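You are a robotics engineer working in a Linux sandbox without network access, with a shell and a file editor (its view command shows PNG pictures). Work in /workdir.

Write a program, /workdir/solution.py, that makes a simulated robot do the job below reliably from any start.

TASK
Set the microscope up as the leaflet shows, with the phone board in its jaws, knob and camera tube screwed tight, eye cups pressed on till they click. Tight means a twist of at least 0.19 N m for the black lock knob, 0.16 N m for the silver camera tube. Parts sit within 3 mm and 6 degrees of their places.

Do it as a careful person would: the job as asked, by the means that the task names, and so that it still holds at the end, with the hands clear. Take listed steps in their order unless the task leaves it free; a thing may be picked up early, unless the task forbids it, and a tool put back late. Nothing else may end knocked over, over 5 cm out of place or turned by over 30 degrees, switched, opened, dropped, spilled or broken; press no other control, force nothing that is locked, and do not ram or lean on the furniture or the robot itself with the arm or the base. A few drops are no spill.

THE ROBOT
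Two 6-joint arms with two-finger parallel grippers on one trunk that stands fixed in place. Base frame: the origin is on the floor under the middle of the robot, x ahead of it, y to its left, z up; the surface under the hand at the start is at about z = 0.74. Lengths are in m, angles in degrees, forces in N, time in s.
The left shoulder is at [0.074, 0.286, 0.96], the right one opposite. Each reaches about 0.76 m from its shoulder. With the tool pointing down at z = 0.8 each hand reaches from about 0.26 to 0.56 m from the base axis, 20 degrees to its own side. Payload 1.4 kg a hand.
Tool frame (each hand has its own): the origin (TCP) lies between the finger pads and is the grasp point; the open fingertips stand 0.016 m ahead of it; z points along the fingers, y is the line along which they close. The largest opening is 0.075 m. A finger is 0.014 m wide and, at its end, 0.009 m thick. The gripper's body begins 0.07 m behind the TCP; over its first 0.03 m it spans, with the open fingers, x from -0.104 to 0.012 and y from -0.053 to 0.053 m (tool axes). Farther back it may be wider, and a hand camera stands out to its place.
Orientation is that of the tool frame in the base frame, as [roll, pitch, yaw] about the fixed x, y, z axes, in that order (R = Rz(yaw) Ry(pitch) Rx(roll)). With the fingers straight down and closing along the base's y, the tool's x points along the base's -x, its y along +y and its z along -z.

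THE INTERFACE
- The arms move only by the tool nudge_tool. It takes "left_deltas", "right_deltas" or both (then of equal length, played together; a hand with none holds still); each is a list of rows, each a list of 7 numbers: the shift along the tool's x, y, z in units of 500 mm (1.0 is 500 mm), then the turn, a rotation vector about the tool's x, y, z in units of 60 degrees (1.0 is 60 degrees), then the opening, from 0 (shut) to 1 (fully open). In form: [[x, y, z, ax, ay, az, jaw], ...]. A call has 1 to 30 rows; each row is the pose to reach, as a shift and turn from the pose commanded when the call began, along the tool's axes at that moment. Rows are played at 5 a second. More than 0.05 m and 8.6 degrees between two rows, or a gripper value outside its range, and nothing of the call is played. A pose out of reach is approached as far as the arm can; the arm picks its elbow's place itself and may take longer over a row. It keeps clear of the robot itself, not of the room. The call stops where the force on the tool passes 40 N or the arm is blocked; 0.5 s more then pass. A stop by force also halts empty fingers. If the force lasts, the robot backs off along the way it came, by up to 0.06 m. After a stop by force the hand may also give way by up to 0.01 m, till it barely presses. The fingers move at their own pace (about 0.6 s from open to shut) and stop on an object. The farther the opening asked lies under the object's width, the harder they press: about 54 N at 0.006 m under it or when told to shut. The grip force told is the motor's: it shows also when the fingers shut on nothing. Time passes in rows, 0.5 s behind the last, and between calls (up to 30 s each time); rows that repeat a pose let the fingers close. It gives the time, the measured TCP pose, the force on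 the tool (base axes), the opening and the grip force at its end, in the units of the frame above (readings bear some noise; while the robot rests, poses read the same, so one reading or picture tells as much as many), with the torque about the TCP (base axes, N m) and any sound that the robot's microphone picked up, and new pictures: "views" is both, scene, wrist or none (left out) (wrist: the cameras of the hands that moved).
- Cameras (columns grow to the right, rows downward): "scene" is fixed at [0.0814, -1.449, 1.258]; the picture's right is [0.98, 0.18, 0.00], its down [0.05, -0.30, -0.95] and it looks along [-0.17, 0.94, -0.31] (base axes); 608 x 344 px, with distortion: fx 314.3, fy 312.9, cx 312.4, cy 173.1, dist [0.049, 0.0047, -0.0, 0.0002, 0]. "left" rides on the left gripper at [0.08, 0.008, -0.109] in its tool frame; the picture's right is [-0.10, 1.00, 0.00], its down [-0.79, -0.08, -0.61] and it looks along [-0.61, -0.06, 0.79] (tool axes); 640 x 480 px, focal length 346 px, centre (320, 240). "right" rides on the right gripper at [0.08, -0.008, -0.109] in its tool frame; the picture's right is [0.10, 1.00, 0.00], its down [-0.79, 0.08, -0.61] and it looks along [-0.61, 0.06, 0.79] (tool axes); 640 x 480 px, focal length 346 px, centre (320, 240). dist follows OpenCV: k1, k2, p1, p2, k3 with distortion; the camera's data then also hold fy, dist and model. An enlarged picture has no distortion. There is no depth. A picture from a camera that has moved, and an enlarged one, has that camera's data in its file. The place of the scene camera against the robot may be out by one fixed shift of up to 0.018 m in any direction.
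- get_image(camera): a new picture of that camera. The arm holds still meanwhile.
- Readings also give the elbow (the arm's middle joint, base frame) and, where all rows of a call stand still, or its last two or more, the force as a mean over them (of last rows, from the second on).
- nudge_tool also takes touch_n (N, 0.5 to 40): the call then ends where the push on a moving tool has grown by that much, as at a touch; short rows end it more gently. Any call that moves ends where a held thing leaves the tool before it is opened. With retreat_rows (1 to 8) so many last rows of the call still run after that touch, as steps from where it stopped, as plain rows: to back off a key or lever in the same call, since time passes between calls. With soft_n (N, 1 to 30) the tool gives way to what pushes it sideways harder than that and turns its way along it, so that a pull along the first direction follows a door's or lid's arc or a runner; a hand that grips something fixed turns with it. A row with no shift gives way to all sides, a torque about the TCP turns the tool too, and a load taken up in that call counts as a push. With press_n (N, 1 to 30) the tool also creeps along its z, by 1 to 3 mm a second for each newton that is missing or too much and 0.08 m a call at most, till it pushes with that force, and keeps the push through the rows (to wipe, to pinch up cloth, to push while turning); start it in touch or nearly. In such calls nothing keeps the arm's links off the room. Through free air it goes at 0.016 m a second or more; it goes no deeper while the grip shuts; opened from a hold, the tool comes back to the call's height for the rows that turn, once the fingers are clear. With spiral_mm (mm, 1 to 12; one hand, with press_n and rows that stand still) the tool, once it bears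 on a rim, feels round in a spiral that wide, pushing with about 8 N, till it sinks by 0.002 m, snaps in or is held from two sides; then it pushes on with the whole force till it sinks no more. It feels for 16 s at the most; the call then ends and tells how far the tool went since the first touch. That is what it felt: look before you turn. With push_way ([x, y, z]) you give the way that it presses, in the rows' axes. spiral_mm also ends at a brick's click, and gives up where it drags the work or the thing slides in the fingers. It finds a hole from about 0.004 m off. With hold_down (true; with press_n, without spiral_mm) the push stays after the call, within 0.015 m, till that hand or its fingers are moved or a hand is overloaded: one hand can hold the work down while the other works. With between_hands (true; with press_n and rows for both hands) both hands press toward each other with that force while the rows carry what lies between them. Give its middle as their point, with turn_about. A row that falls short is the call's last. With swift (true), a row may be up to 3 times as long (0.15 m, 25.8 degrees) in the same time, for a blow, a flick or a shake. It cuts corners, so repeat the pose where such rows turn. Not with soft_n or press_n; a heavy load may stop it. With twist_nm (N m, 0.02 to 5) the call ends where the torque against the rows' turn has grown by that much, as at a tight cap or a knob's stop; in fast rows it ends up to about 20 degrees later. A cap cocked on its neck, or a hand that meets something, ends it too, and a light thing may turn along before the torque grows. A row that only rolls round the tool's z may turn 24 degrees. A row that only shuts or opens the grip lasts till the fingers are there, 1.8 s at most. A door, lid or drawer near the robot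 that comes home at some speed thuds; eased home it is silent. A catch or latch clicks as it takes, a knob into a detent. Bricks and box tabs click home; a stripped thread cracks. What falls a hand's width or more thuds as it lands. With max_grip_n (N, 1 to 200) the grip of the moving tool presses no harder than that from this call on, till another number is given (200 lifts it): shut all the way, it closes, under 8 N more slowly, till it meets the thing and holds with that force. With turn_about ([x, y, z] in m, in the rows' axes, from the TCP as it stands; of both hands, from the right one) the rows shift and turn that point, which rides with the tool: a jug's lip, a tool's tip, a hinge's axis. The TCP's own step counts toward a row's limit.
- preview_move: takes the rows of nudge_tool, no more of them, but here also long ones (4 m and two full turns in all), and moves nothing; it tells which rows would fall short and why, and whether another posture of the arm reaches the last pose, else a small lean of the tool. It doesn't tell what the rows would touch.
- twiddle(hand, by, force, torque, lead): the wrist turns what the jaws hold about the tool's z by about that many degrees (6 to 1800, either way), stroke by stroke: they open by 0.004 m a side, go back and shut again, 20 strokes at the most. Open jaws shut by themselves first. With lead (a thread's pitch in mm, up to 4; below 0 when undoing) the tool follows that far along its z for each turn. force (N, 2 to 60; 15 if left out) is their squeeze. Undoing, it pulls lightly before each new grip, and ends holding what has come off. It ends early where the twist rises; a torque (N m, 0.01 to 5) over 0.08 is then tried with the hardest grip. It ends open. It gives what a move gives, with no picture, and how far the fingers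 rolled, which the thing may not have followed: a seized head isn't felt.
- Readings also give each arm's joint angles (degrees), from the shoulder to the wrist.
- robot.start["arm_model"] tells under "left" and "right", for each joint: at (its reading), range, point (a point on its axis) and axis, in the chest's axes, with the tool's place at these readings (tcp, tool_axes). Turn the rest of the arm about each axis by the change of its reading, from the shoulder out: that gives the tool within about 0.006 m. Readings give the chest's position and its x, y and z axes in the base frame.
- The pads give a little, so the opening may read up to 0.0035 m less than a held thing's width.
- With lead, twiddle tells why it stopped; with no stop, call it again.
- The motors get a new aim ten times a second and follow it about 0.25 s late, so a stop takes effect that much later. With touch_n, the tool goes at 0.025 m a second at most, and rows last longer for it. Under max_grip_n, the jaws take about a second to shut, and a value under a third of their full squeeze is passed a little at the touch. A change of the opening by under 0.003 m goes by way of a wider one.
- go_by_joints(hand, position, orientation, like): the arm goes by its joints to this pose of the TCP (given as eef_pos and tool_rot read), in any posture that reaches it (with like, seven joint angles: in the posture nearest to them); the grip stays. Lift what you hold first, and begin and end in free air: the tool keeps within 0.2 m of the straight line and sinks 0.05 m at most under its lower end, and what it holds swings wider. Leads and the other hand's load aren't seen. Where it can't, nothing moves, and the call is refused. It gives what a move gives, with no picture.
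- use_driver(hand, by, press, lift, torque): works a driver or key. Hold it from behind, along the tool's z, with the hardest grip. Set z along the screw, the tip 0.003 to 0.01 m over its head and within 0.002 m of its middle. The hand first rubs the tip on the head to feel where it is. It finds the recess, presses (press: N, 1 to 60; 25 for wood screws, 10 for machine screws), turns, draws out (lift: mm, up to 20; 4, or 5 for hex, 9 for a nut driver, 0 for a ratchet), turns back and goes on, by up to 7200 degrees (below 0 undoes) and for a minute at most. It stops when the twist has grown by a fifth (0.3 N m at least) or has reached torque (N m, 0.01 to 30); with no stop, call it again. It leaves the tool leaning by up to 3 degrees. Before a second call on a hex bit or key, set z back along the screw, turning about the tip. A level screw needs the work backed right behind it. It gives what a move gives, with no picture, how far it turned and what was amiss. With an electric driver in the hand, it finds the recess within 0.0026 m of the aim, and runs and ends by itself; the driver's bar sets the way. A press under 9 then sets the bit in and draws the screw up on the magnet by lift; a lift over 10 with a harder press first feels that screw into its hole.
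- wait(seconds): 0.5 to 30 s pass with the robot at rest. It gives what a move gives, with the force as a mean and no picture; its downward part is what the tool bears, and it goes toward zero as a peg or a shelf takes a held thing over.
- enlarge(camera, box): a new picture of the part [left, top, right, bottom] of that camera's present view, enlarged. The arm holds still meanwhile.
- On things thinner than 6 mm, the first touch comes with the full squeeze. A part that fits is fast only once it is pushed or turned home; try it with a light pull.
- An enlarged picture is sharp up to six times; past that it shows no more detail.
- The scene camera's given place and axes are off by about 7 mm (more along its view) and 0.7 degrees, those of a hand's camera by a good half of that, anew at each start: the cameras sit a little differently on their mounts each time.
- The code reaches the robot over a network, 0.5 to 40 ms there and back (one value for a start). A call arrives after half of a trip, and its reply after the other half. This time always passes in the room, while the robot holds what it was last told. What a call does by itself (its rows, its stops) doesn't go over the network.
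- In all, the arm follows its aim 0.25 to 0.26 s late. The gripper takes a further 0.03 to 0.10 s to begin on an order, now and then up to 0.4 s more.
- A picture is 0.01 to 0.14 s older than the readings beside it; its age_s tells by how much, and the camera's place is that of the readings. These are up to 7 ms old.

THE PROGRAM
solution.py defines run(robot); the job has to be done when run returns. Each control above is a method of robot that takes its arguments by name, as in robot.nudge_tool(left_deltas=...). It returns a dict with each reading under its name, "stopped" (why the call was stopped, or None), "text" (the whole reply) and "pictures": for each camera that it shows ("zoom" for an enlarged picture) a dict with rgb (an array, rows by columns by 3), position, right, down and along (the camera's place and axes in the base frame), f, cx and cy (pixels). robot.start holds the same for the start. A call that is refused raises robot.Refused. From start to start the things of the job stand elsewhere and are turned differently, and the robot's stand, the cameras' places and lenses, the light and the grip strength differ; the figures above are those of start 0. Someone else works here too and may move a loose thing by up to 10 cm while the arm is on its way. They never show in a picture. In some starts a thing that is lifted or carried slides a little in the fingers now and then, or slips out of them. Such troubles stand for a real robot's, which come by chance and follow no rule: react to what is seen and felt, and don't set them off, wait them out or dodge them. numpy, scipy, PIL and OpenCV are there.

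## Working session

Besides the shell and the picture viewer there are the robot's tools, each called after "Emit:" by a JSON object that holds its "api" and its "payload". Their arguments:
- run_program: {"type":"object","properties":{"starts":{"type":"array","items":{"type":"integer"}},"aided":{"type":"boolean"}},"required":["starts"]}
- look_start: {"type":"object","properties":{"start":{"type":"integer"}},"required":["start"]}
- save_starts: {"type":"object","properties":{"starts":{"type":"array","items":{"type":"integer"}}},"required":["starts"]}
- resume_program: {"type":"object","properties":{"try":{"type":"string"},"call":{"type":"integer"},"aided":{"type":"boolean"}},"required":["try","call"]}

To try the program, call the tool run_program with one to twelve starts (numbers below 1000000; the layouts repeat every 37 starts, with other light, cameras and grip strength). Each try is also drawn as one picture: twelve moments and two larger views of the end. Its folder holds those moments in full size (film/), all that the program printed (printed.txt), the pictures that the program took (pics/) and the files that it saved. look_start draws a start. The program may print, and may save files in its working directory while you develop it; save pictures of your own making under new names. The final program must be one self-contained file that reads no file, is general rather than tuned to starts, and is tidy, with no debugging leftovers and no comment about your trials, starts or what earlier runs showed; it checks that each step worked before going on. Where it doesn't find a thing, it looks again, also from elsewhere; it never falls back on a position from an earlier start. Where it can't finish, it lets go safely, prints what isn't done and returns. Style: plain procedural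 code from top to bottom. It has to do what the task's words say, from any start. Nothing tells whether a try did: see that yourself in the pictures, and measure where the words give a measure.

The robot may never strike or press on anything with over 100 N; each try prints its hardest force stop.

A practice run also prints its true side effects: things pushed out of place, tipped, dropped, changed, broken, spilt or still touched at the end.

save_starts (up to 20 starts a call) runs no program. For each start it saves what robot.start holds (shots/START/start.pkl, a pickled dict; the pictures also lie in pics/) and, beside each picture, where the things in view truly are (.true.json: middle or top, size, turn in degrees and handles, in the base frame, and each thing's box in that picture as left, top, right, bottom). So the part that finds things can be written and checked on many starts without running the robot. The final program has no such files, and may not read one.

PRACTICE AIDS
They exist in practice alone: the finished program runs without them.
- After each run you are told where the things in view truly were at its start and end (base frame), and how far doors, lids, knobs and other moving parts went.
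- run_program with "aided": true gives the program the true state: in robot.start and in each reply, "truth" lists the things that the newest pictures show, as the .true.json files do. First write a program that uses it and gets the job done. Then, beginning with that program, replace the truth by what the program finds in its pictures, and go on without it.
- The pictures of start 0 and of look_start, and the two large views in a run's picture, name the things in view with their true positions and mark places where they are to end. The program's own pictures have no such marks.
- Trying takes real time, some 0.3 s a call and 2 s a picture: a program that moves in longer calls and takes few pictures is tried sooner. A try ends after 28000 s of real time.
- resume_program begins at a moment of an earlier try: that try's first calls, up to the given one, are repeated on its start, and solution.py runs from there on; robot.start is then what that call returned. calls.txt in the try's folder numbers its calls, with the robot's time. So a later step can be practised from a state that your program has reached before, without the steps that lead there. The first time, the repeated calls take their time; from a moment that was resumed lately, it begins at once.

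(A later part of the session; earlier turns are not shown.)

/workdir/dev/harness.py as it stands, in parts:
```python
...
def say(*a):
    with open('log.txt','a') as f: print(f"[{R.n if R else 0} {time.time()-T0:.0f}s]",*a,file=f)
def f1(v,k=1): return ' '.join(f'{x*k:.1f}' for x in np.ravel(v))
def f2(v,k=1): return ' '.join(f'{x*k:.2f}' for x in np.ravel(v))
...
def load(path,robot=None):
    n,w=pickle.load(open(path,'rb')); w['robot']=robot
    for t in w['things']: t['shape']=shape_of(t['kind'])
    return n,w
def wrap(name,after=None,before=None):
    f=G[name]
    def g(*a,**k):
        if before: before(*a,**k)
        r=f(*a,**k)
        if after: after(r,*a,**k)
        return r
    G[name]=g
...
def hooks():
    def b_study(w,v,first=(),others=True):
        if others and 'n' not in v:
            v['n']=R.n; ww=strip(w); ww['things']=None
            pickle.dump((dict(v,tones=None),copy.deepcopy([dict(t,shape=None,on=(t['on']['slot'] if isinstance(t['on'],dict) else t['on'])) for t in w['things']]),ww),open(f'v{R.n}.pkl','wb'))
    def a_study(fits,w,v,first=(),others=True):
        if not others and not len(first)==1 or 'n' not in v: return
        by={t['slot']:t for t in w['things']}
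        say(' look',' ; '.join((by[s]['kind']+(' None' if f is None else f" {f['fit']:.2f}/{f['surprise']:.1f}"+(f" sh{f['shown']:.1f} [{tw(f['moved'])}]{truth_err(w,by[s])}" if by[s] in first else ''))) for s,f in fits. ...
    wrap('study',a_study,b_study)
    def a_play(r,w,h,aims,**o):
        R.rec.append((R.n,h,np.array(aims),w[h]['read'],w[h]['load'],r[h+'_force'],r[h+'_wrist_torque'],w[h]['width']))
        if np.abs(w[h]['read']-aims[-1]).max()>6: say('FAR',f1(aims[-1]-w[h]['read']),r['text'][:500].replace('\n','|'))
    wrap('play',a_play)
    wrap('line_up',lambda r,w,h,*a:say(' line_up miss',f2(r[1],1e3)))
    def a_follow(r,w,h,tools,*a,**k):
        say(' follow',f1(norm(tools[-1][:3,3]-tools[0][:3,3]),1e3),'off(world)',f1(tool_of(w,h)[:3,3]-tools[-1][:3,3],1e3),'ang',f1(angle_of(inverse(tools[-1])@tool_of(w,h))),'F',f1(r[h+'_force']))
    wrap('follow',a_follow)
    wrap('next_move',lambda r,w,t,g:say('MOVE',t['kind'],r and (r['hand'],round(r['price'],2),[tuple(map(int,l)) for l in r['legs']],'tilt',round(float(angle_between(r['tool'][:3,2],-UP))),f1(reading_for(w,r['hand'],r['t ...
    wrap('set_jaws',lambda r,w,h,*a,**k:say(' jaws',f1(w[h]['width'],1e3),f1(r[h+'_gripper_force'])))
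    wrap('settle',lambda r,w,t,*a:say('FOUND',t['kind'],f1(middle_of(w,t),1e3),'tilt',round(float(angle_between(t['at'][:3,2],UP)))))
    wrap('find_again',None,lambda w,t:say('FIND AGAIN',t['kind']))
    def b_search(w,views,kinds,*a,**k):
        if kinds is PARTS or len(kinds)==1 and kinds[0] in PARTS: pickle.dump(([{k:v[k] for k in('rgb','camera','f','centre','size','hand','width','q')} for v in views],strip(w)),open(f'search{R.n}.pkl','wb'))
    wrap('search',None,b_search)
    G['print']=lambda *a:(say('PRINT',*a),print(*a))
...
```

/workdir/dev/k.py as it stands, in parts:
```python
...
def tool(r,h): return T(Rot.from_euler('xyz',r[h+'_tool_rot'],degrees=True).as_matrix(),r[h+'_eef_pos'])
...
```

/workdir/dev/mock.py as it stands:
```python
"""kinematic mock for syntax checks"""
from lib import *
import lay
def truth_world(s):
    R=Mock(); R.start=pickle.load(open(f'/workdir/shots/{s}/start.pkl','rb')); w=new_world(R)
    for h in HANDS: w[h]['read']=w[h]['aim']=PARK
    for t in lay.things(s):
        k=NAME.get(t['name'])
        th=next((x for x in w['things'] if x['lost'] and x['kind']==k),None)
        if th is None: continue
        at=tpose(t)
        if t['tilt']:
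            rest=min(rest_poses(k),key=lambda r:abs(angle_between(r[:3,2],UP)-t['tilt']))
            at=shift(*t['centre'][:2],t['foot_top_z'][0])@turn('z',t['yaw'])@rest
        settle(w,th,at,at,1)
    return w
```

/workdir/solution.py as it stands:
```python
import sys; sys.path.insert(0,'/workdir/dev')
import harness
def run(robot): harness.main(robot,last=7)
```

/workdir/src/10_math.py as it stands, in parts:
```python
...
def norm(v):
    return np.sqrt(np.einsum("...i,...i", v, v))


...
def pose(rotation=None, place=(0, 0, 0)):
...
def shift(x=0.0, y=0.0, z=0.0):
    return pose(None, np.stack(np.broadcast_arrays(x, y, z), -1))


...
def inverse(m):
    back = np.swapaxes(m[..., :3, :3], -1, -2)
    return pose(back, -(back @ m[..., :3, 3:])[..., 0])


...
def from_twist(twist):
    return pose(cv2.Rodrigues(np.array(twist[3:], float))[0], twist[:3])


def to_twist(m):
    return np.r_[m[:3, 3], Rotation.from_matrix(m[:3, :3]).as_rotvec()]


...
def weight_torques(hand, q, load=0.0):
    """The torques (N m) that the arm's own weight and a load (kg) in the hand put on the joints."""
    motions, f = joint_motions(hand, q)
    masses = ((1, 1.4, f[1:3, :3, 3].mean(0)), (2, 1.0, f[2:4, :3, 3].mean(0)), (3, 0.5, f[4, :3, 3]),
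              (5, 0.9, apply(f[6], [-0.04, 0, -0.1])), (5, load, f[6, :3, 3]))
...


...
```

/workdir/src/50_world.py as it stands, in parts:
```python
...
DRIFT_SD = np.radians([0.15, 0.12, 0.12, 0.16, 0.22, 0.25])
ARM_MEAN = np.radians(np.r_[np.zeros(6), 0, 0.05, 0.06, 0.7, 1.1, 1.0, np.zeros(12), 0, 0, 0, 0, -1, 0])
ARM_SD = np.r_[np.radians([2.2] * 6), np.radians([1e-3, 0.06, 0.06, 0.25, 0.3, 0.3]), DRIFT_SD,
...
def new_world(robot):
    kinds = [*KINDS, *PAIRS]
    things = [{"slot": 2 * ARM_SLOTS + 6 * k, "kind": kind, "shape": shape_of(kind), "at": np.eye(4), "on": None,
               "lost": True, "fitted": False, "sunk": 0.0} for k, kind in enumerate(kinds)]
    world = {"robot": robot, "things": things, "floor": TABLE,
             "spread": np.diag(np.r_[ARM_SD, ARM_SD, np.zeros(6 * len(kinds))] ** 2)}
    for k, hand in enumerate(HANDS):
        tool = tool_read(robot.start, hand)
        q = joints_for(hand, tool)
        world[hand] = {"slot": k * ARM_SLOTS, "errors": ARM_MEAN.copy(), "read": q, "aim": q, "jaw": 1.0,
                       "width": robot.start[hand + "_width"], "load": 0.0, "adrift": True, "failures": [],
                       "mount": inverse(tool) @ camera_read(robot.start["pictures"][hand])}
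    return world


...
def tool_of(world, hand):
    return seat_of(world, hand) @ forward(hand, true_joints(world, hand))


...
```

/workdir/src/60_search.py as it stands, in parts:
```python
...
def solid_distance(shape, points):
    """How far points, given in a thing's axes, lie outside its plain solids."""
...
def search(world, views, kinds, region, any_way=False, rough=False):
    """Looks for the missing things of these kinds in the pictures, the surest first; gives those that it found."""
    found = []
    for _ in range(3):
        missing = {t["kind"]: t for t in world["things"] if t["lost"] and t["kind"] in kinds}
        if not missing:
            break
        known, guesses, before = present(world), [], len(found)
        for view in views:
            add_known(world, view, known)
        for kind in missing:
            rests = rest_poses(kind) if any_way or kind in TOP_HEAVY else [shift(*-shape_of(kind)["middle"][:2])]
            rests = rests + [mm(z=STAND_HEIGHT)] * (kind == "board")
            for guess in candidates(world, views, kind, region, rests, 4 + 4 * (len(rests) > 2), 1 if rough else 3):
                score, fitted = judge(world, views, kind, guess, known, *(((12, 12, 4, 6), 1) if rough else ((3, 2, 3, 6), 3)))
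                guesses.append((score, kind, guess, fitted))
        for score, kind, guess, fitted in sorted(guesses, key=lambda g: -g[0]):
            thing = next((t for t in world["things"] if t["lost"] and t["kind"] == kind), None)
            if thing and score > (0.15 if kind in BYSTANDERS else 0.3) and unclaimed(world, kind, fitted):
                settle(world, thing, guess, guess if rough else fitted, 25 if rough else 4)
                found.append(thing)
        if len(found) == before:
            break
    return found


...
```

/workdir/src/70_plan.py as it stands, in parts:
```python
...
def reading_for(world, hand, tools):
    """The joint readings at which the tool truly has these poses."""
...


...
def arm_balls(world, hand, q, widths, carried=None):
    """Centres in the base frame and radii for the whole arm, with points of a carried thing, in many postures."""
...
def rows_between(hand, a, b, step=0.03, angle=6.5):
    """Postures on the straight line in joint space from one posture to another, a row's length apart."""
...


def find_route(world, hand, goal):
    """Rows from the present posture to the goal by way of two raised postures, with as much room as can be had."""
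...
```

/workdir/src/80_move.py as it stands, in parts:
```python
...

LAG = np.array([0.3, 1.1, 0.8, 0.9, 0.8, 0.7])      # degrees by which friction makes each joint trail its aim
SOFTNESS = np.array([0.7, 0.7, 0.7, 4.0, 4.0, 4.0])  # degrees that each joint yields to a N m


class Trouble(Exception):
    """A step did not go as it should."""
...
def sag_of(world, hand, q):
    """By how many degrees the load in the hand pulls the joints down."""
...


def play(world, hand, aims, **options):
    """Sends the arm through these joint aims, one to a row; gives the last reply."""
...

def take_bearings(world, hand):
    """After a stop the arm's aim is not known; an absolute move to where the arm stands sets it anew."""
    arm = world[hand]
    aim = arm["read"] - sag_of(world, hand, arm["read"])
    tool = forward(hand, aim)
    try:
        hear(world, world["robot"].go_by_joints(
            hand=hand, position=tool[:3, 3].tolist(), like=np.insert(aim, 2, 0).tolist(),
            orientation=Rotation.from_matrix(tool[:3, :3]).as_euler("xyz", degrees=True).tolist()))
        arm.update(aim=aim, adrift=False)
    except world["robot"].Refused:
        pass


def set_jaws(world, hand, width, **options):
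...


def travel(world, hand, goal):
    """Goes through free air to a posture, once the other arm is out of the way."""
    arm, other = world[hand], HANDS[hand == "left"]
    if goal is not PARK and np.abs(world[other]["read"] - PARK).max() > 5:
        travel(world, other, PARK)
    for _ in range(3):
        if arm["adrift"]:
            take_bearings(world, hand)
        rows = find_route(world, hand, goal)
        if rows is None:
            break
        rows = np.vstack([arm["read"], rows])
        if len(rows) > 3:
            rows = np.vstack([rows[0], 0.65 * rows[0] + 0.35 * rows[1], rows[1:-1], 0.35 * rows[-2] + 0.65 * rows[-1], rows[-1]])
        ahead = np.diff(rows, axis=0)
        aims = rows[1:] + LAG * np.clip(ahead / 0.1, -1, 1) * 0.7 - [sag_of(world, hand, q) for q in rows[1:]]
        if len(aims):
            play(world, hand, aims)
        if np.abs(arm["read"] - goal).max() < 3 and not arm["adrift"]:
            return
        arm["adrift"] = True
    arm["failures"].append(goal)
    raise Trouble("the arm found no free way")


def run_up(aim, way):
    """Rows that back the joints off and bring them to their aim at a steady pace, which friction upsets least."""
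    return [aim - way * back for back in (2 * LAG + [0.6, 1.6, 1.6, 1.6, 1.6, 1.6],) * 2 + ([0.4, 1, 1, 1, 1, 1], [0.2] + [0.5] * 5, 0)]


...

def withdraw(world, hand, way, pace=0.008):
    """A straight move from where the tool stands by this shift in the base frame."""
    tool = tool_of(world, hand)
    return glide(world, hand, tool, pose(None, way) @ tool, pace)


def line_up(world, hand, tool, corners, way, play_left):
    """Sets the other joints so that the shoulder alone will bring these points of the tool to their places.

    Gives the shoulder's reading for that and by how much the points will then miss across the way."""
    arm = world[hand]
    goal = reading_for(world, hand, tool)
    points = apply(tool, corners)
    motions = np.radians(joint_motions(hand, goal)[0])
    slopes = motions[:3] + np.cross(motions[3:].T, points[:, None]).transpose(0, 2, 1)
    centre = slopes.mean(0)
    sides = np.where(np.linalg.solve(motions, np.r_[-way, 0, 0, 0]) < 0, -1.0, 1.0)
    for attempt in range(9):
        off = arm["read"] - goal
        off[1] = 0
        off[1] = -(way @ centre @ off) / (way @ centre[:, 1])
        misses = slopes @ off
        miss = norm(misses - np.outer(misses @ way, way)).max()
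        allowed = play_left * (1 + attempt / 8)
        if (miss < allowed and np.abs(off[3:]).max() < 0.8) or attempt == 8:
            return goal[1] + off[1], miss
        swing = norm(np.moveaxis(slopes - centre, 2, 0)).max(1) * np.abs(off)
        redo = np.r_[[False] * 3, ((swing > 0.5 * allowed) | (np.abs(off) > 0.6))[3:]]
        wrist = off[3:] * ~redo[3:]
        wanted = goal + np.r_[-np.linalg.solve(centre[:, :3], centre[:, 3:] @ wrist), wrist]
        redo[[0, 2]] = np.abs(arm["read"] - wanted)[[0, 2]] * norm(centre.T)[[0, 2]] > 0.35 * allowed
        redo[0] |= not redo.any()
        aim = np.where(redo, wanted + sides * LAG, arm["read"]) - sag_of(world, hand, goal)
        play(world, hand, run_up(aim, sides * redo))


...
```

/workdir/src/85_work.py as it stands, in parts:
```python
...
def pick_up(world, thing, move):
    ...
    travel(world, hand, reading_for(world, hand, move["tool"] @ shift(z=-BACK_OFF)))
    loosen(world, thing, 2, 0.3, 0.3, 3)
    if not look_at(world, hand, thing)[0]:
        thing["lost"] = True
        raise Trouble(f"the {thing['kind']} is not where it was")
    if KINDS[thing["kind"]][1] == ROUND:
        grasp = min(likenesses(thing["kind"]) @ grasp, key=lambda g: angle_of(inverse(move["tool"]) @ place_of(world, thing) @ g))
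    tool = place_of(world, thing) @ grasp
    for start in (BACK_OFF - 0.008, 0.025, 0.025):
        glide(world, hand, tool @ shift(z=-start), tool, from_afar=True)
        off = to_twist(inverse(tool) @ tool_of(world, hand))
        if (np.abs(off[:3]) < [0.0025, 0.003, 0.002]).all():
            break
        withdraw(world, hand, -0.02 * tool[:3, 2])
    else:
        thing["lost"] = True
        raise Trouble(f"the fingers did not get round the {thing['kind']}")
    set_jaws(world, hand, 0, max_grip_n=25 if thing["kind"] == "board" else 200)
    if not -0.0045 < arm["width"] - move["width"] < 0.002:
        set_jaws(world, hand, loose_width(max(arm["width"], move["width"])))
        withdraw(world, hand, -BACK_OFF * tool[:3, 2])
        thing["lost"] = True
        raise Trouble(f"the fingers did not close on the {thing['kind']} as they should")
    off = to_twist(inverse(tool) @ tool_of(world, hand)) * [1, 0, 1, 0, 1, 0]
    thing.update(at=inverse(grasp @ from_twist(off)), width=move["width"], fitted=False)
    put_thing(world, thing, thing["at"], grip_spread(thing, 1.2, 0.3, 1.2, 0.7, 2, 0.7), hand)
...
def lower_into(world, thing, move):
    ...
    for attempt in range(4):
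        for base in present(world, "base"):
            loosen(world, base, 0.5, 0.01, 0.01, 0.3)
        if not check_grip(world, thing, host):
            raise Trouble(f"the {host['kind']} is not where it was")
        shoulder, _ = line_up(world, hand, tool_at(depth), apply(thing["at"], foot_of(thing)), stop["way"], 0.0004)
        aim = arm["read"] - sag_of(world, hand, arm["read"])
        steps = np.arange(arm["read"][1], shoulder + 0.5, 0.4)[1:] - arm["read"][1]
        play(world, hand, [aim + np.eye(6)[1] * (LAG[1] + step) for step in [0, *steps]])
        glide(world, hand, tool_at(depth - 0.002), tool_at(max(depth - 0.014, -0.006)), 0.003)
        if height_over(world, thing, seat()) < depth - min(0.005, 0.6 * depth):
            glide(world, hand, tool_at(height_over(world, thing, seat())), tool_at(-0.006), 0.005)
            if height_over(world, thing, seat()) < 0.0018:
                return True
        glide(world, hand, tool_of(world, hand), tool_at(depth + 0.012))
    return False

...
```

Emit:
{"api": "run_program", "payload": {"starts": [0,2], "aided": true}}

```text
start 0: the program ran to its end; ended at 147 s after 146 calls; force stops 0; side effects: none; picture: runs/016_start0/film.png
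truly, at the start (base frame, m): microscope base middle [0.422, -0.122, 0.773], turned -92.0 degrees; white stage plate middle [0.222, -0.313, 0.745], turned -73.0 degrees; spot lamp middle [0.511, 0.251, 0.749], turned -88.0 degrees; brown board jaw middle [0.248, -0.186, 0.753], turned 45.0 degrees; spot lamp middle [0.33, 0.323, 0.749], turned 129.0 degrees; green phone board middle [0.334, -0.42, 0.754], turned -118.0 degrees; square column middle [0.181, 0.217, 0.817], turned -151.0 degrees; black spacer sleeve middle [0.46, -0.279, 0.764], turned -47.0 degrees; blue focus arm middle [0.487, -0.45, 0.765], turned -154.0 degrees; binocular body middle [0.359, -0.29, 0.802], turned -90.0 degrees; eyepiece middle [0.498, 0.338, 0.766], turned -73.0 degrees; eyepiece middle [0.283, -0.017, 0.766], turned -175.0 degrees; red eyepiece camera middle [0.527, 0.024, 0.768], turned 121.0 degrees; black lock knob middle [0.225, -0.098, 0.749], turned 159.0 degrees; rubber eye cup middle [0.608, 0.078, 0.747], turned 1.0 degrees; rubber eye cup middle [0.556, 0.092, 0.747], turned 7.0 degrees
truly, at the end (base frame, m): microscope base middle [0.422, -0.122, 0.773], turned -92.0 degrees; white stage plate middle [0.222, -0.313, 0.745], turned -73.0 degrees; spot lamp middle [0.511, 0.251, 0.749], turned -88.0 degrees; brown board jaw middle [0.248, -0.186, 0.753], turned 45.0 degrees; spot lamp middle [0.33, 0.323, 0.749], turned 129.0 degrees; green phone board middle [0.334, -0.42, 0.754], turned -118.0 degrees; square column middle [0.181, 0.217, 0.817], turned -151.0 degrees; black spacer sleeve middle [0.46, -0.279, 0.764], turned -47.0 degrees; blue focus arm middle [0.487, -0.45, 0.765], turned -154.0 degrees; binocular body middle [0.359, -0.29, 0.802], turned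 -90.0 degrees; eyepiece middle [0.498, 0.338, 0.766], turned -73.0 degrees; eyepiece middle [0.283, -0.017, 0.766], turned -175.0 degrees; red eyepiece camera middle [0.527, 0.024, 0.768], turned 121.0 degrees; black lock knob middle [0.225, -0.098, 0.749], turned 159.0 degrees; rubber eye cup middle [0.608, 0.078, 0.747], turned 1.0 degrees; rubber eye cup middle [0.556, 0.092, 0.747], turned 7.0 degrees

    places = likely_places(views, kind, region, step)
  File "/workdir/src/60_search.py", line 140, in likely_places
    worth *= worth >= np.sort(worth, 0)[-min(2, len(views))]
                      ~~~~~~~~~~~~~~~~~^^^^^^^^^^^^^^^^^^^^^
IndexError: index 0 is out of bounds for axis 0 with size 0

start 2: the program ran to its end; ended at 147 s after 48 calls; force stops 0; side effects: none; picture: runs/016_start2/film.png
truly, at the start (base frame, m): microscope base middle [0.329, -0.06, 0.773], turned -89.0 degrees; white stage plate middle [0.253, -0.302, 0.745], turned -82.0 degrees; brown board jaw middle [0.275, 0.428, 0.753], turned -88.0 degrees; spot lamp middle [0.517, 0.141, 0.749], turned 64.0 degrees; brown board jaw middle [0.5, -0.012, 0.753], turned 176.0 degrees; spot lamp middle [0.613, 0.25, 0.749], turned -90.0 degrees; green phone board middle [0.278, -0.457, 0.754], turned -95.0 degrees; square column middle [0.554, 0.327, 0.817], turned -69.0 degrees; black spacer sleeve middle [0.628, -0.408, 0.764], turned 68.0 degrees; blue focus arm middle [0.437, -0.448, 0.765], turned -91.0 degrees; binocular body middle [0.401, -0.315, 0.802], turned 53.0 degrees; eyepiece middle [0.59, 0.019, 0.766], turned 22.0 degrees; eyepiece middle [0.574, -0.096, 0.766], turned 102.0 degrees; red eyepiece camera middle [0.524, 0.048, 0.768], turned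 -7.0 degrees; black lock knob middle [0.539, -0.233, 0.749], turned 39.0 degrees; rubber eye cup middle [0.495, 0.425, 0.747], turned -98.0 degrees
truly, at the end (base frame, m): microscope base middle [0.329, -0.06, 0.773], turned -89.0 degrees; white stage plate middle [0.333, -0.318, 0.745], turned -76.0 degrees; spot lamp middle [0.517, 0.141, 0.749], turned 64.0 degrees; brown board jaw middle [0.5, -0.012, 0.753], turned 176.0 degrees; spot lamp middle [0.613, 0.25, 0.749], turned -90.0 degrees; green phone board middle [0.278, -0.457, 0.754], turned -95.0 degrees; square column middle [0.554, 0.327, 0.817], turned -69.0 degrees; black spacer sleeve middle [0.628, -0.408, 0.764], turned 68.0 degrees; blue focus arm middle [0.437, -0.448, 0.765], turned -91.0 degrees; binocular body middle [0.401, -0.315, 0.802], turned 53.0 degrees; eyepiece middle [0.59, 0.019, 0.766], turned 22.0 degrees; eyepiece middle [0.574, -0.096, 0.766], turned 102.0 degrees; red eyepiece camera middle [0.524, 0.048, 0.768], turned -7.0 degrees; black lock knob middle [0.539, -0.233, 0.749], turned 39.0 degrees; rubber eye cup middle [0.495, 0.425, 0.747], turned -98.0 degrees; silver camera tube middle [0.3, 0.336, 0.757], turned -110.0 degrees
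Trying again: the fingers did not get round the plate.
Trying again: no way was found to bring the plate to its place.
Trying again: no way was found to bring the plate to its place.
Trying again: no way was found to bring the plate to its place.
Trying again: no way was found to bring the plate to its place.
Trying again: no way was found to bring the plate to its place.
st_kind, poses), depth * MM)
    ~~~^^^^^^^^^^^^^^^^^^^^^^^^^^^^^^^^^^^^^^^^^^^^^^^^^^^^^^^^^^^^^^^^^^^^^
  File "/workdir/src/85_work.py", line 229, in fit
    raise Trouble(f"no way was found to bring the {thing['kind']} to its place")
lib.Trouble: no way was found to bring the plate to its place
```

```bash
cd /workdir && grep -A40 "STATE s0" runs/016_start2/log.txt | cut -c1-220 | head -24; python - <<'E'
import sys; sys.path.insert(0,'/workdir/dev')
from harness import *
from mock import truth_world
w=truth_world(0)
for h in HANDS: w[h]['errors'][:]=0
Q=np.linspace([-0.2, -51.1, 163.5, 27.3, 89.9, -15.1],[-3,-45,156,33,90,-16],3)
c,r=arm_balls(w,'right',Q,OPENING)
D=np.array([solid_distance({'solids':[p['solid']]},c[:,7:])-r[7:] for p in TRUNK])
print(D.min(2), c[:,-3])
rec=pickle.load(open('runs/016_start0/rec.pkl','rb'))
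for r in rec[:3]: print(r[0],r[1],len(r[2]),f1(r[2][0]),'->',f1(r[2][-1]),'read',f1(r[3]))
E
```

```text
[35 151s] STATE s0 missing []
[35 153s] MOVE plate ('right', np.float64(9.53), [(0, 1, 215), (6, 1, 215), (6, 0, 211), (1, 0, 211)], 'tilt', 0, '-10.8 10.5 154.3 13.0 93.4 68.6')
[38 180s]  look body 0.60/2.6 ; arm None ; plate 0.93/0.8 sh1.0 [-0.1 -0.1 0.3 | 0.0 -0.2 0.0] err -10.0 -3.1 -0.4 ; board 0.41/2.4
[39 183s]  follow 37.0 off(world) -4.7 0.7 -1.0 ang 0.9 F -0.1 -0.8 1.9
[40 185s]  follow 20.0 off(world) 2.4 -0.6 0.6 ang 0.6 F -0.3 -0.1 -2.8
[41 187s]  follow 25.0 off(world) -4.7 1.0 -0.8 ang 1.1 F 0.0 -1.5 2.9
[42 189s]  follow 20.0 off(world) 2.6 -0.9 1.0 ang 0.6 F -0.4 -0.2 -2.6
[43 191s]  follow 25.0 off(world) -4.1 1.1 -0.9 ang 1.1 F 0.3 -0.6 2.2
[44 193s]  follow 20.0 off(world) 1.5 0.0 0.5 ang 0.4 F -0.4 0.7 -2.4
[44 193s] PRINT Trying again: the fingers did not get round the plate.
[44 193s] FIND AGAIN plate
[46 199s]  look base 0.72/0.5 ; body 0.66/1.6 ; arm 0.80/1.9 ; board 0.69/1.2 ; knob 0.93/3.4
[48 205s]  look base 0.72/1.3 ; body 0.65/1.4 ; arm 0.77/1.3 ; board 0.74/1.6
[48 209s] FOUND plate 323.3 -323.7 744.6 tilt 179
[48 209s]  look plate 0.93/0.5 sh1.0 [0.9 -0.6 -1.0 | 0.5 0.1 -0.2] err -10.5 -5.1 0.6
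[48 209s]  look plate 0.94/1.2 sh1.0 [-1.6 1.0 0.1 | -0.4 -0.3 0.3] err -9.9 -5.4 0.3
[48 210s] MOVE plate None
[48 210s] PRINT Trying again: no way was found to bring the plate to its place.
[48 210s] MOVE plate None
[48 210s] PRINT Trying again: no way was found to bring the plate to its place.
[48 210s] MOVE plate None
[48 210s] PRINT Trying again: no way was found to bring the plate to its place.
[48 210s] MOVE plate None
[48 210s] PRINT Trying again: no way was found to bring the plate to its place.
[[ 0.0431  0.0575  0.0717]
 [ 0.2699  0.2764  0.2836]
 [ 0.4976  0.5039  0.5101]
 [-0.0278 -0.0245 -0.0208]] [[ 0.1142 -0.3324  0.9141]
 [ 0.1166 -0.3348  0.9285]
 [ 0.1195 -0.3373  0.9427]]
2 left 24 43.0 16.4 88.5 72.9 90.5 43.1 -> -62.2 -38.8 135.6 21.4 90.0 -0.5 read -61.8 -38.3 134.5 22.9 90.4 0.4
4 right 11 -1.5 -48.0 160.4 30.1 90.5 -15.9 -> -25.8 6.4 99.2 83.0 94.4 -20.2 read -0.4 -50.7 163.5 27.3 89.9 -15.1
6 right 11 -1.6 -47.7 160.4 30.0 90.5 -15.9 -> -25.8 6.4 99.2 83.0 94.4 -20.2 read -0.5 -50.7 163.5 27.3 89.8 -15.2
```

```bash
cd /workdir && python - <<'E'
import sys; sys.path.insert(0,'/workdir/dev')
from harness import *
rec=pickle.load(open('runs/016_start2/rec.pkl','rb'))
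for r in rec:
    if 39<=r[0]<=42: print(r[0],r[1],len(r[2]),'last step',f2(r[2][-1]-r[2][-2]),'aim-read',f2(r[2][-1]-r[3]),'| q',f1(r[3]),'| w',f1(weight_torques(r[1],r[3])))
E
```

```text
39 right 13 last step 0.01 1.51 0.32 -1.83 -0.00 0.01 aim-read 0.43 0.97 0.32 -1.15 0.68 0.51 | q -11.1 10.2 154.5 13.4 93.0 68.4 | w 0.0 3.7 2.3 0.0 0.0 -0.0
40 right 4 last step -0.02 -1.80 -0.51 2.31 0.00 -0.02 aim-read 0.13 -0.95 -0.76 1.29 0.05 -0.05 | q -11.3 4.5 153.1 20.1 92.9 68.4 | w 0.0 3.5 2.8 0.1 0.0 -0.0
41 right 11 last step 0.01 1.43 0.30 -1.74 -0.00 0.01 aim-read 0.19 0.95 0.55 -1.54 0.50 0.18 | q -10.9 10.3 154.4 13.9 93.3 68.8 | w 0.0 3.7 2.3 0.0 -0.0 -0.0
42 right 4 last step -0.02 -1.79 -0.51 2.30 0.00 -0.02 aim-read 0.19 -0.92 -0.62 1.13 0.05 0.12 | q -11.1 4.5 152.8 20.6 93.2 68.6 | w 0.0 3.5 2.8 0.0 0.0 -0.0
```

```bash
cd /workdir && python - <<'E'
s=open('src/80_move.py').read()
s=s.replace('''LAG = np.array([0.3, 1.1, 0.8, 0.9, 0.8, 0.7])      # degrees by which friction makes each joint trail its aim
SOFTNESS = np.array([0.7, 0.7, 0.7, 4.0, 4.0, 4.0])  # degrees that each joint yields to a N m
''','''SOFTNESS = np.array([0.7, 0.7, 0.7, 4.0, 4.0, 4.0])  # degrees that each joint yields to a N m
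''')
s=s.replace('''def take_bearings(world, hand):
    """After a stop the arm's aim is not known; an absolute move to where the arm stands sets it anew."""
    arm = world[hand]
    aim = arm["read"] - sag_of(world, hand, arm["read"])
''','''def jump(world, hand, q):
    """An absolute move to a posture near by. It sets the arm's aim anew, which is not known after a stop."""
    arm = world[hand]
    aim = q - sag_of(world, hand, q)
''')
s=s.replace('''    for _ in range(3):
        if arm["adrift"]:
            take_bearings(world, hand)
        rows = find_route(world, hand, goal)
        if rows is None:
            break
''','''    for attempt in range(3):
        rows = find_route(world, hand, goal)
        if rows is None:
            break
        if arm["adrift"] and len(rows):
            skipped = min(3 * attempt, len(rows) - 1)
            jump(world, hand, rows[skipped] if skipped else arm["read"])
            rows = rows[skipped:]
''')
s=s.replace("rows[1:] + LAG * np.clip","rows[1:] + arm[\"lag\"] * np.clip")
a=s.index("def run_up"); b=s.index("def withdraw")
s=s[:a]+'''def run_up(arm, aim, way):
    """Rows that back the joints off and bring them to their aim at a steady pace, which friction upsets least."""
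    pace = np.array([0.2, 0.5, 0.5, 0.5, 0.5, 0.5])
    return [aim - way * back for back in [2 * arm["lag"] + 3.2 * pace] * 2 + [2 * pace, pace, 0]]


def learn_lag(arm, goal, way):
    """After a move through free air: joints that fell short of their goal trail more than was thought."""
    arm["lag"] += 0.12 * np.clip(way * (goal - arm["read"]), -0.5, 0.5)


def follow(world, hand, tools, from_afar=False, **options):
    """Takes the tool truly through these poses, a row to each after the first."""
    arm, q = world[hand], reading_for(world, hand, tools)
    ways = np.sign(np.diff(q, axis=0)) * (np.ptp(q, axis=0) > 0.12)
    sag = sag_of(world, hand, q[-1])
    lead = [q[0] + ways[0] * arm["lag"] - sag]
    if from_afar:
        ways = np.where(ways == 0, 1, ways)
        lead = run_up(arm, q[0] + ways[0] * arm["lag"] - sag, ways[0])
    lead = list(rows_between(hand, arm["aim"], lead[0], 0.02, 5)) + lead[1:]
    reply = play(world, hand, lead + list(q[1:] + ways * arm["lag"] - sag), **options)
    if from_afar and not arm["load"]:
        learn_lag(arm, q[-1], ways[-1])
    return reply


def glide(world, hand, start, end, pace=0.006, from_afar=False, **options):
    """A straight move of the tool at so many metres a row, which slows down at its end."""
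    twist = to_twist(inverse(start) @ end)
    step = 1 / max(norm(twist[:3]) / pace, np.degrees(norm(twist[3:])) / 3, 1)
    slow = min(step, 0.55 / (np.ptp(reading_for(world, hand, np.array([start, end])), axis=0).max() + 1e-6))
    parts = np.r_[np.linspace(0, 1 - 2 * slow, int(1 / step) + 2), 1 - slow, 1] if slow < 0.25 else np.linspace(0, 1, int(1 / slow) + 2)
    return follow(world, hand, np.array([start @ from_twist(twist * part) for part in parts]), from_afar, **options)


def trim(world, hand, tool):
    """Moves the joints that are farthest from where they should be for this pose."""
    arm = world[hand]
    off = reading_for(world, hand, tool) - arm["read"]
    aim = arm["read"] + (off + np.sign(off) * arm["lag"]) * (np.abs(off) > 0.2) - sag_of(world, hand, arm["read"])
    play(world, hand, [aim - 0.6 * off, aim])


'''+s[b:]
s=s.replace('wanted + sides * LAG, arm["read"])','wanted + sides * arm["lag"], arm["read"])').replace('''        play(world, hand, run_up(aim, sides * redo))
''','''        play(world, hand, run_up(arm, aim, sides * redo))
        learn_lag(arm, wanted, sides * redo)
''')
open('src/80_move.py','w').write(s)
s=open('src/50_world.py').read()
s=s.replace('"failures": [],','"failures": [], "lag": LAG.copy(),').replace('''ARM_MEAN =''','''LAG = np.array([0.3, 1.05, 0.7, 1.0, 0.8, 0.7])  # degrees by which friction makes each joint trail its aim
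ARM_MEAN =''')
open('src/50_world.py','w').write(s)
s=open('src/85_work.py').read()
s=s.replace('(LAG[1] + step)','(arm["lag"][1] + step)')
a=s.index("    for start in (BACK_OFF - 0.008"); b=s.index("    set_jaws(world, hand, 0, max_grip_n")
s=s[:a]+'''    glide(world, hand, tool @ shift(z=0.008 - BACK_OFF), tool, from_afar=True)
    for slack in (1, 1.3, 1.8):
        off = to_twist(inverse(tool) @ tool_of(world, hand))
        if (np.abs(off[:3]) < slack * np.array([0.002, 0.002, 0.0013])).all():
            break
        if slack == 1.8 or norm(off[:3]) > 0.007:
            arm["failures"].append(arm["read"])
            withdraw(world, hand, -BACK_OFF * tool[:3, 2])
            thing["lost"] = True
            raise Trouble(f"the fingers did not get round the {thing['kind']}")
        trim(world, hand, tool)
'''+s[b:]
open('src/85_work.py','w').write(s)
s=open('src/60_search.py').read()
s=s.replace("guesses.append((score, kind, guess, fitted))","guesses.append((score * (1 if guess[2, 2] > 0.999 or kind in TOP_HEAVY else 0.85), kind, guess, fitted))")
s=s.replace("        if not missing:\n","        if not missing or not views:\n")
open('src/60_search.py','w').write(s)
s=open('dev/harness.py').read()
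s=s.replace("    wrap('follow',a_follow)","    wrap('follow',a_follow)\n    wrap('trim',lambda r,w,h,t:say(' trim',f1(tool_of(w,h)[:3,3]-t[:3,3],1e3)))")
open('dev/harness.py','w').write(s)
E
```

```text
(no output)
```

Emit:
{"api": "run_program", "payload": {"starts": [0,2], "aided": true}}

```text
start 0: the program ran to its end; ended at 90 s after 37 calls; force stops 0; side effects: none; picture: runs/017_start0/film.png
truly, at the start (base frame, m): microscope base middle [0.422, -0.122, 0.773], turned -92.0 degrees; white stage plate middle [0.222, -0.313, 0.745], turned -73.0 degrees; spot lamp middle [0.511, 0.251, 0.749], turned -88.0 degrees; brown board jaw middle [0.248, -0.186, 0.753], turned 45.0 degrees; spot lamp middle [0.33, 0.323, 0.749], turned 129.0 degrees; green phone board middle [0.334, -0.42, 0.754], turned -118.0 degrees; square column middle [0.181, 0.217, 0.817], turned -151.0 degrees; black spacer sleeve middle [0.46, -0.279, 0.764], turned -47.0 degrees; blue focus arm middle [0.487, -0.45, 0.765], turned -154.0 degrees; binocular body middle [0.359, -0.29, 0.802], turned -90.0 degrees; eyepiece middle [0.498, 0.338, 0.766], turned -73.0 degrees; eyepiece middle [0.283, -0.017, 0.766], turned -175.0 degrees; red eyepiece camera middle [0.527, 0.024, 0.768], turned 121.0 degrees; black lock knob middle [0.225, -0.098, 0.749], turned 159.0 degrees; rubber eye cup middle [0.608, 0.078, 0.747], turned 1.0 degrees; rubber eye cup middle [0.556, 0.092, 0.747], turned 7.0 degrees
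truly, at the end (base frame, m): microscope base middle [0.422, -0.122, 0.773], turned -92.0 degrees; white stage plate middle [0.222, -0.313, 0.745], turned -73.0 degrees; spot lamp middle [0.511, 0.251, 0.749], turned -88.0 degrees; brown board jaw middle [0.248, -0.186, 0.753], turned 45.0 degrees; spot lamp middle [0.33, 0.323, 0.749], turned 129.0 degrees; green phone board middle [0.334, -0.42, 0.754], turned -118.0 degrees; square column middle [0.181, 0.217, 0.817], turned -151.0 degrees; black spacer sleeve middle [0.46, -0.279, 0.764], turned -47.0 degrees; blue focus arm middle [0.487, -0.45, 0.765], turned -154.0 degrees; binocular body middle [0.359, -0.29, 0.802], turned -90.0 degrees; eyepiece middle [0.498, 0.338, 0.766], turned -73.0 degrees; eyepiece middle [0.283, -0.017, 0.766], turned -175.0 degrees; red eyepiece camera middle [0.527, 0.024, 0.768], turned 121.0 degrees; black lock knob middle [0.225, -0.098, 0.749], turned 159.0 degrees; rubber eye cup middle [0.608, 0.078, 0.747], turned 1.0 degrees; rubber eye cup middle [0.556, 0.092, 0.747], turned 7.0 degrees
Trying again: no way was found to bring the plate to its place.
Trying again: no way was found to bring the plate to its place.
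Trying again: no way was found to bring the plate to its place.
Trying again: no way was found to bring the plate to its place.
Trying again: no way was found to bring the plate to its place.
Trying again: no way was found to bring the plate to its place.
st_kind, poses), depth * MM)
    ~~~^^^^^^^^^^^^^^^^^^^^^^^^^^^^^^^^^^^^^^^^^^^^^^^^^^^^^^^^^^^^^^^^^^^^^
  File "/workdir/src/85_work.py", line 231, in fit
    raise Trouble(f"no way was found to bring the {thing['kind']} to its place")
lib.Trouble: no way was found to bring the plate to its place

start 2: the program ran to its end; ended at 444 s after 183 calls; force stops 0; side effects: none; picture: runs/017_start2/film.png
truly, at the start (base frame, m): microscope base middle [0.329, -0.06, 0.773], turned -89.0 degrees; white stage plate middle [0.253, -0.302, 0.745], turned -82.0 degrees; brown board jaw middle [0.275, 0.428, 0.753], turned -88.0 degrees; spot lamp middle [0.517, 0.141, 0.749], turned 64.0 degrees; brown board jaw middle [0.5, -0.012, 0.753], turned 176.0 degrees; spot lamp middle [0.613, 0.25, 0.749], turned -90.0 degrees; green phone board middle [0.278, -0.457, 0.754], turned -95.0 degrees; square column middle [0.554, 0.327, 0.817], turned -69.0 degrees; black spacer sleeve middle [0.628, -0.408, 0.764], turned 68.0 degrees; blue focus arm middle [0.437, -0.448, 0.765], turned -91.0 degrees; binocular body middle [0.401, -0.315, 0.802], turned 53.0 degrees; eyepiece middle [0.59, 0.019, 0.766], turned 22.0 degrees; eyepiece middle [0.574, -0.096, 0.766], turned 102.0 degrees; red eyepiece camera middle [0.524, 0.048, 0.768], turned -7.0 degrees; black lock knob middle [0.539, -0.233, 0.749], turned 39.0 degrees; rubber eye cup middle [0.495, 0.425, 0.747], turned -98.0 degrees
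truly, at the end (base frame, m): microscope base middle [0.329, -0.06, 0.773], turned -89.0 degrees; white stage plate middle [0.295, -0.061, 0.765], turned 90.0 degrees; brown board jaw middle [0.295, -0.021, 0.775], turned 90.0 degrees; spot lamp middle [0.517, 0.141, 0.749], turned 64.0 degrees; brown board jaw middle [0.295, -0.1, 0.775], turned -90.0 degrees; spot lamp middle [0.613, 0.25, 0.749], turned -90.0 degrees; green phone board middle [0.296, -0.061, 0.781], turned -90.0 degrees; square column middle [0.554, 0.327, 0.817], turned -69.0 degrees; black spacer sleeve middle [0.628, -0.408, 0.764], turned 68.0 degrees; blue focus arm middle [0.437, -0.448, 0.765], turned -91.0 degrees; binocular body middle [0.401, -0.315, 0.802], turned 53.0 degrees; eyepiece middle [0.59, 0.019, 0.766], turned 22.0 degrees; eyepiece middle [0.574, -0.096, 0.766], turned 102.0 degrees; red eyepiece camera middle [0.526, 0.049, 0.768], turned -7.0 degrees; black lock knob middle [0.539, -0.233, 0.749], turned 39.0 degrees; rubber eye cup middle [0.495, 0.425, 0.747], turned -98.0 degrees
Trying again: the jaw did not go in.
Trying again: the fingers did not get round the jaw.
Trying again: no way was found to bring the lamp to its place.
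Trying again: no way was found to bring the lamp to its place.
Trying again: no way was found to bring the lamp to its place.
Trying again: no way was found to bring the lamp to its place.
Trying again: no way was found to bring the lamp to its place.
Trying again: no way was found to bring the lamp to its place.
ost_kind, poses), depth * MM)
    ~~~^^^^^^^^^^^^^^^^^^^^^^^^^^^^^^^^^^^^^^^^^^^^^^^^^^^^^^^^^^^^^^^^^^^^^
  File "/workdir/src/85_work.py", line 231, in fit
    raise Trouble(f"no way was found to bring the {thing['kind']} to its place")
lib.Trouble: no way was found to bring the lamp to its place
```

```bash
cd /workdir && grep -A200 "STATE s0" runs/017_start2/log.txt | grep -v "jaws\|None$" | sed -e 's/ ; [a-z]* [0-9.]*\/[0-9.]* ;/ ;/g' -e 's/np.float64//' -e 's/ F .*//' | cut -c1-190 | sed -n 1,92p
```

```text
[35 163s] STATE s0 missing []
[35 165s] MOVE plate ('right', (9.55), [(0, 1, 215), (6, 1, 215), (6, 0, 211), (1, 0, 211)], 'tilt', 0, '-10.7 10.5 154.4 12.8 93.4 68.7')
[38 187s]  look body 0.60/3.0 ; arm None ; plate 0.92/0.6 sh1.0 [-0.3 -0.4 0.1 | 0.0 -0.2 0.1] err -8.2 -1.8 -0.5 ; board 0.43/2.3
[39 189s]  follow 37.0 off(world) -2.1 0.6 -1.3 ang 0.4
[41 193s]  follow 30.0 off(world) -0.8 -0.1 -0.3 ang 0.2
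[42 196s] MOVE plate ('right', (0.88), [(1, 1, 239)], 'tilt', 0, '53.5 32.8 108.8 34.4 92.5 -39.6')
[49 214s]  line_up miss 0.54
[51 217s]  follow 8.2 off(world) -0.1 2.2 8.2 ang 0.5
[52 218s]  follow 14.2 off(world) -1.2 -2.8 -3.1 ang 0.7
[59 228s]  line_up miss 0.62
[61 232s]  follow 8.2 off(world) -0.1 0.7 5.7 ang 0.0
[62 233s]  follow 5.7 off(world) -0.3 0.9 5.7 ang 0.0
[64 236s]  follow 45.0 off(world) -1.7 -2.8 -2.7 ang 0.8
[65 238s] STATE s1 after plate
[65 250s] MOVE jaw ('left', (9.26), [(0, 0, 169), (99, 0, 169), (99, 1, 212), (2, 1, 212)], 'tilt', 9, '-43.1 23.6 133.2 25.1 83.0 47.1')
[69 268s]  look tube None ; jaw 0.78/1.3 sh1.0 [-1.2 -1.2 -0.1 | 0.8 0.4 0.2] err 3.6 0.5 1.2
[70 270s]  follow 37.0 off(world) -1.4 0.6 -1.6 ang 0.4
[71 271s]  trim -2.2 -1.2 -0.6
[73 275s]  follow 30.0 off(world) -1.9 -1.4 -1.6 ang 0.5
[74 277s]  look tube 0.77/1.4 ; jaw 0.78/1.2 sh0.8 [1.4 0.1 -0.5 | 0.2 -0.8 -0.5] err 3.7 1.6 -1.3
[74 278s] MOVE jaw ('left', (0.92), [(1, 0, 974)], 'tilt', 9, '58.7 53.4 72.3 62.8 95.1 -29.6')
[80 297s]  line_up miss 0.54
[82 301s]  follow 12.0 off(world) 1.1 -1.7 11.5 ang 0.5
[83 304s]  follow 14.7 off(world) -0.4 3.7 -4.1 ang 0.6
[87 312s]  line_up miss 0.16
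[89 315s]  follow 12.0 off(world) -0.0 -0.1 10.3 ang 0.3
[90 317s]  follow 15.7 off(world) -2.7 3.0 -5.9 ang 0.9
[93 323s]  line_up miss 0.46
[95 326s]  follow 12.0 off(world) 0.4 0.5 10.4 ang 0.2
[96 328s]  follow 15.6 off(world) -1.6 4.4 -4.6 ang 0.9
[103 341s]  line_up miss 0.69
[105 343s]  follow 12.0 off(world) -0.1 1.3 10.4 ang 0.1
[106 345s]  follow 15.6 off(world) -1.7 2.5 -5.9 ang 1.1
[106 345s] PRINT Trying again: the jaw did not go in.
[106 346s] MOVE jaw ('left', (0.92), [(1, 0, 974)], 'tilt', 8, '58.6 53.0 72.7 62.6 94.7 -29.9')
[110 355s]  line_up miss 0.25
[112 358s]  follow 12.0 off(world) -0.4 0.5 9.9 ang 0.4
[113 361s]  follow 16.1 off(world) -1.4 3.8 -5.8 ang 1.2
[116 367s]  line_up miss 0.49
[118 371s]  follow 12.0 off(world) 1.3 -2.3 10.1 ang 0.7
[119 373s]  follow 16.2 off(world) -1.9 3.7 -5.4 ang 0.9
[122 380s]  line_up miss 0.46
[124 384s]  follow 12.0 off(world) 1.9 -2.2 10.1 ang 0.8
[125 387s]  follow 16.1 off(world) -1.4 3.5 -4.8 ang 0.7
[127 391s]  line_up miss 0.32
[129 395s]  follow 12.0 off(world) 0.1 -1.2 2.2 ang 0.5
[130 396s]  follow 3.7 off(world) 0.3 -1.3 3.5 ang 0.5
[132 400s]  follow 45.0 off(world) -0.4 2.1 -5.2 ang 1.0
[133 408s] MOVE jaw ('left', (9.4), [(0, 0, 212), (104, 0, 212), (104, 0, 408), (1, 0, 408)], 'tilt', 30, '39.0 56.2 72.1 26.4 107.2 31.4')
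[135 416s]  look tray 0.97/1.8 ; lamp 0.59/2.9 ; eyepiece 0.77/1.2 ; jaw 0.71/1.4 sh1.0 [-0.1 -0.1 0.3 | 0.0 -0.5 -0.1] err -0.7 -4.8 -0.0
[136 419s]  follow 37.0 off(world) -2.1 0.1 2.7 ang 0.4
[137 420s]  trim -0.7 -1.7 3.0
[138 420s]  trim -1.0 -2.0 3.0
[139 422s]  follow 45.0 off(world) -0.2 0.2 -4.8 ang 0.6
[139 422s] PRINT Trying again: the fingers did not get round the jaw.
[139 422s] FIND AGAIN jaw
[143 435s]  look base 0.65/1.4 ; eyepiece 0.46/3.1 ; jaw 0.64/0.4
[145 441s]  look tray 0.79/1.4 ; lamp 0.68/1.6 ; eyepiece 0.70/0.7
[145 445s] FOUND jaw 499.1 -15.1 752.7 tilt 0
[145 445s]  look jaw 0.85/0.9 sh1.0 [0.1 3.0 -1.7 | 0.2 -0.2 0.4] err -0.3 -0.5 -1.7
[145 445s]  look jaw 0.75/2.0 sh1.0 [-0.8 -6.2 0.5 | -0.9 0.0 -0.1] err -1.1 -4.4 -0.6
[145 446s] MOVE jaw ('right', (3.3), [(0, 1, 212), (1, 1, 212)], 'tilt', 30, '39.8 51.6 79.7 22.1 113.6 38.3')
[147 453s]  look tray 0.86/1.7 ; lamp 0.63/0.7 ; eyepiece 0.71/1.5 ; jaw 0.74/1.7 sh1.0 [0.8 -0.9 1.0 | 0.0 -1.0 -0.1] err -0.8 -5.0 0.2
[148 456s]  follow 37.0 off(world) -0.3 -1.1 2.8 ang 0.1
[149 457s]  trim -0.3 -0.2 2.6
[150 458s]  trim -0.4 0.2 2.3
[152 461s]  follow 30.8 off(world) -3.0 -2.8 -7.9 ang 1.0
[153 463s]  look tray 0.84/1.6 ; camera 0.46/2.8 ; eyepiece 0.78/0.4 ; jaw 0.85/1.6 sh0.9 [-0.9 0.3 1.1 | 0.5 2.3 0.0] err -2.2 -4.2 0.4
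[153 464s] MOVE jaw ('right', (1.01), [(1, 1, 974)], 'tilt', 32, '33.9 12.3 140.1 5.0 66.0 -53.9')
[155 476s]  look tray 0.67/3.1 ; plate 0.59/3.0 sh0.7 [0.1 0.0 -0.2 | -0.0 0.0 0.0] err -3.0 -1.2 0.5 ; camera 0.45/2.3 ; jaw 0.73/0.8 sh0.9 [0.5 0.0 0.1 | 0.1 -1.1 0.0] err -3.6 -0.8 0.1 ; 
[157 479s]  line_up miss 0.44
[159 484s]  follow 12.0 off(world) -0.1 0.3 4.2 ang 0.6
[160 486s]  follow 5.7 off(world) -0.3 0.7 5.5 ang 0.5
[162 489s]  follow 45.0 off(world) -0.8 -1.2 -0.5 ang 0.2
[163 491s]  look tray 0.62/2.0 ; plate 0.58/1.3 ; jaw 0.87/1.0 sh0.8 [0.6 0.4 -0.1 | -0.8 -0.7 -0.7] err -3.8 0.1 -0.5 ; jaw 0.71/0.7
[163 491s] STATE s2 after jaw
[163 492s] MOVE board ('right', (2.7), [(0, 1, 409), (1, 1, 409)], 'tilt', 8, '-20.2 16.3 146.2 12.4 101.3 -107.1')
[166 502s]  follow 37.0 off(world) -3.2 1.7 -1.6 ang 0.7
[167 503s]  trim 0.5 0.4 -0.0
[169 507s]  follow 30.0 off(world) -1.5 0.9 -0.1 ang 0.3
[170 509s] MOVE board ('right', (0.78), [(1, 1, 480)], 'tilt', 7, '55.5 37.6 99.0 45.4 96.9 -37.2')
[177 532s]  line_up miss 0.43
[179 537s]  follow 12.0 off(world) -0.2 0.4 6.7 ang 0.3
[180 540s]  follow 7.7 off(world) 0.2 -0.0 7.6 ang 0.3
[182 544s]  follow 45.0 off(world) -2.2 -2.8 -2.2 ang 1.0
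[183 546s]  look base 0.78/1.7 ; camera None ; board 0.63/1.1 sh0.8 [0.5 0.3 1.1 | 0.2 0.9 0.1] err -3.8 -1.5 1.0 ; jaw 0.74/2.1
[183 546s] STATE s3 after board
[183 549s] PRINT Trying again: no way was found to bring the lamp to its place.
[183 550s] PRINT Trying again: no way was found to bring the lamp to its place.
[183 552s] PRINT Trying again: no way was found to bring the lamp to its place.
[183 553s] PRINT Trying again: no way was found to bring the lamp to its place.
[183 555s] PRINT Trying again: no way was found to bring the lamp to its place.
```

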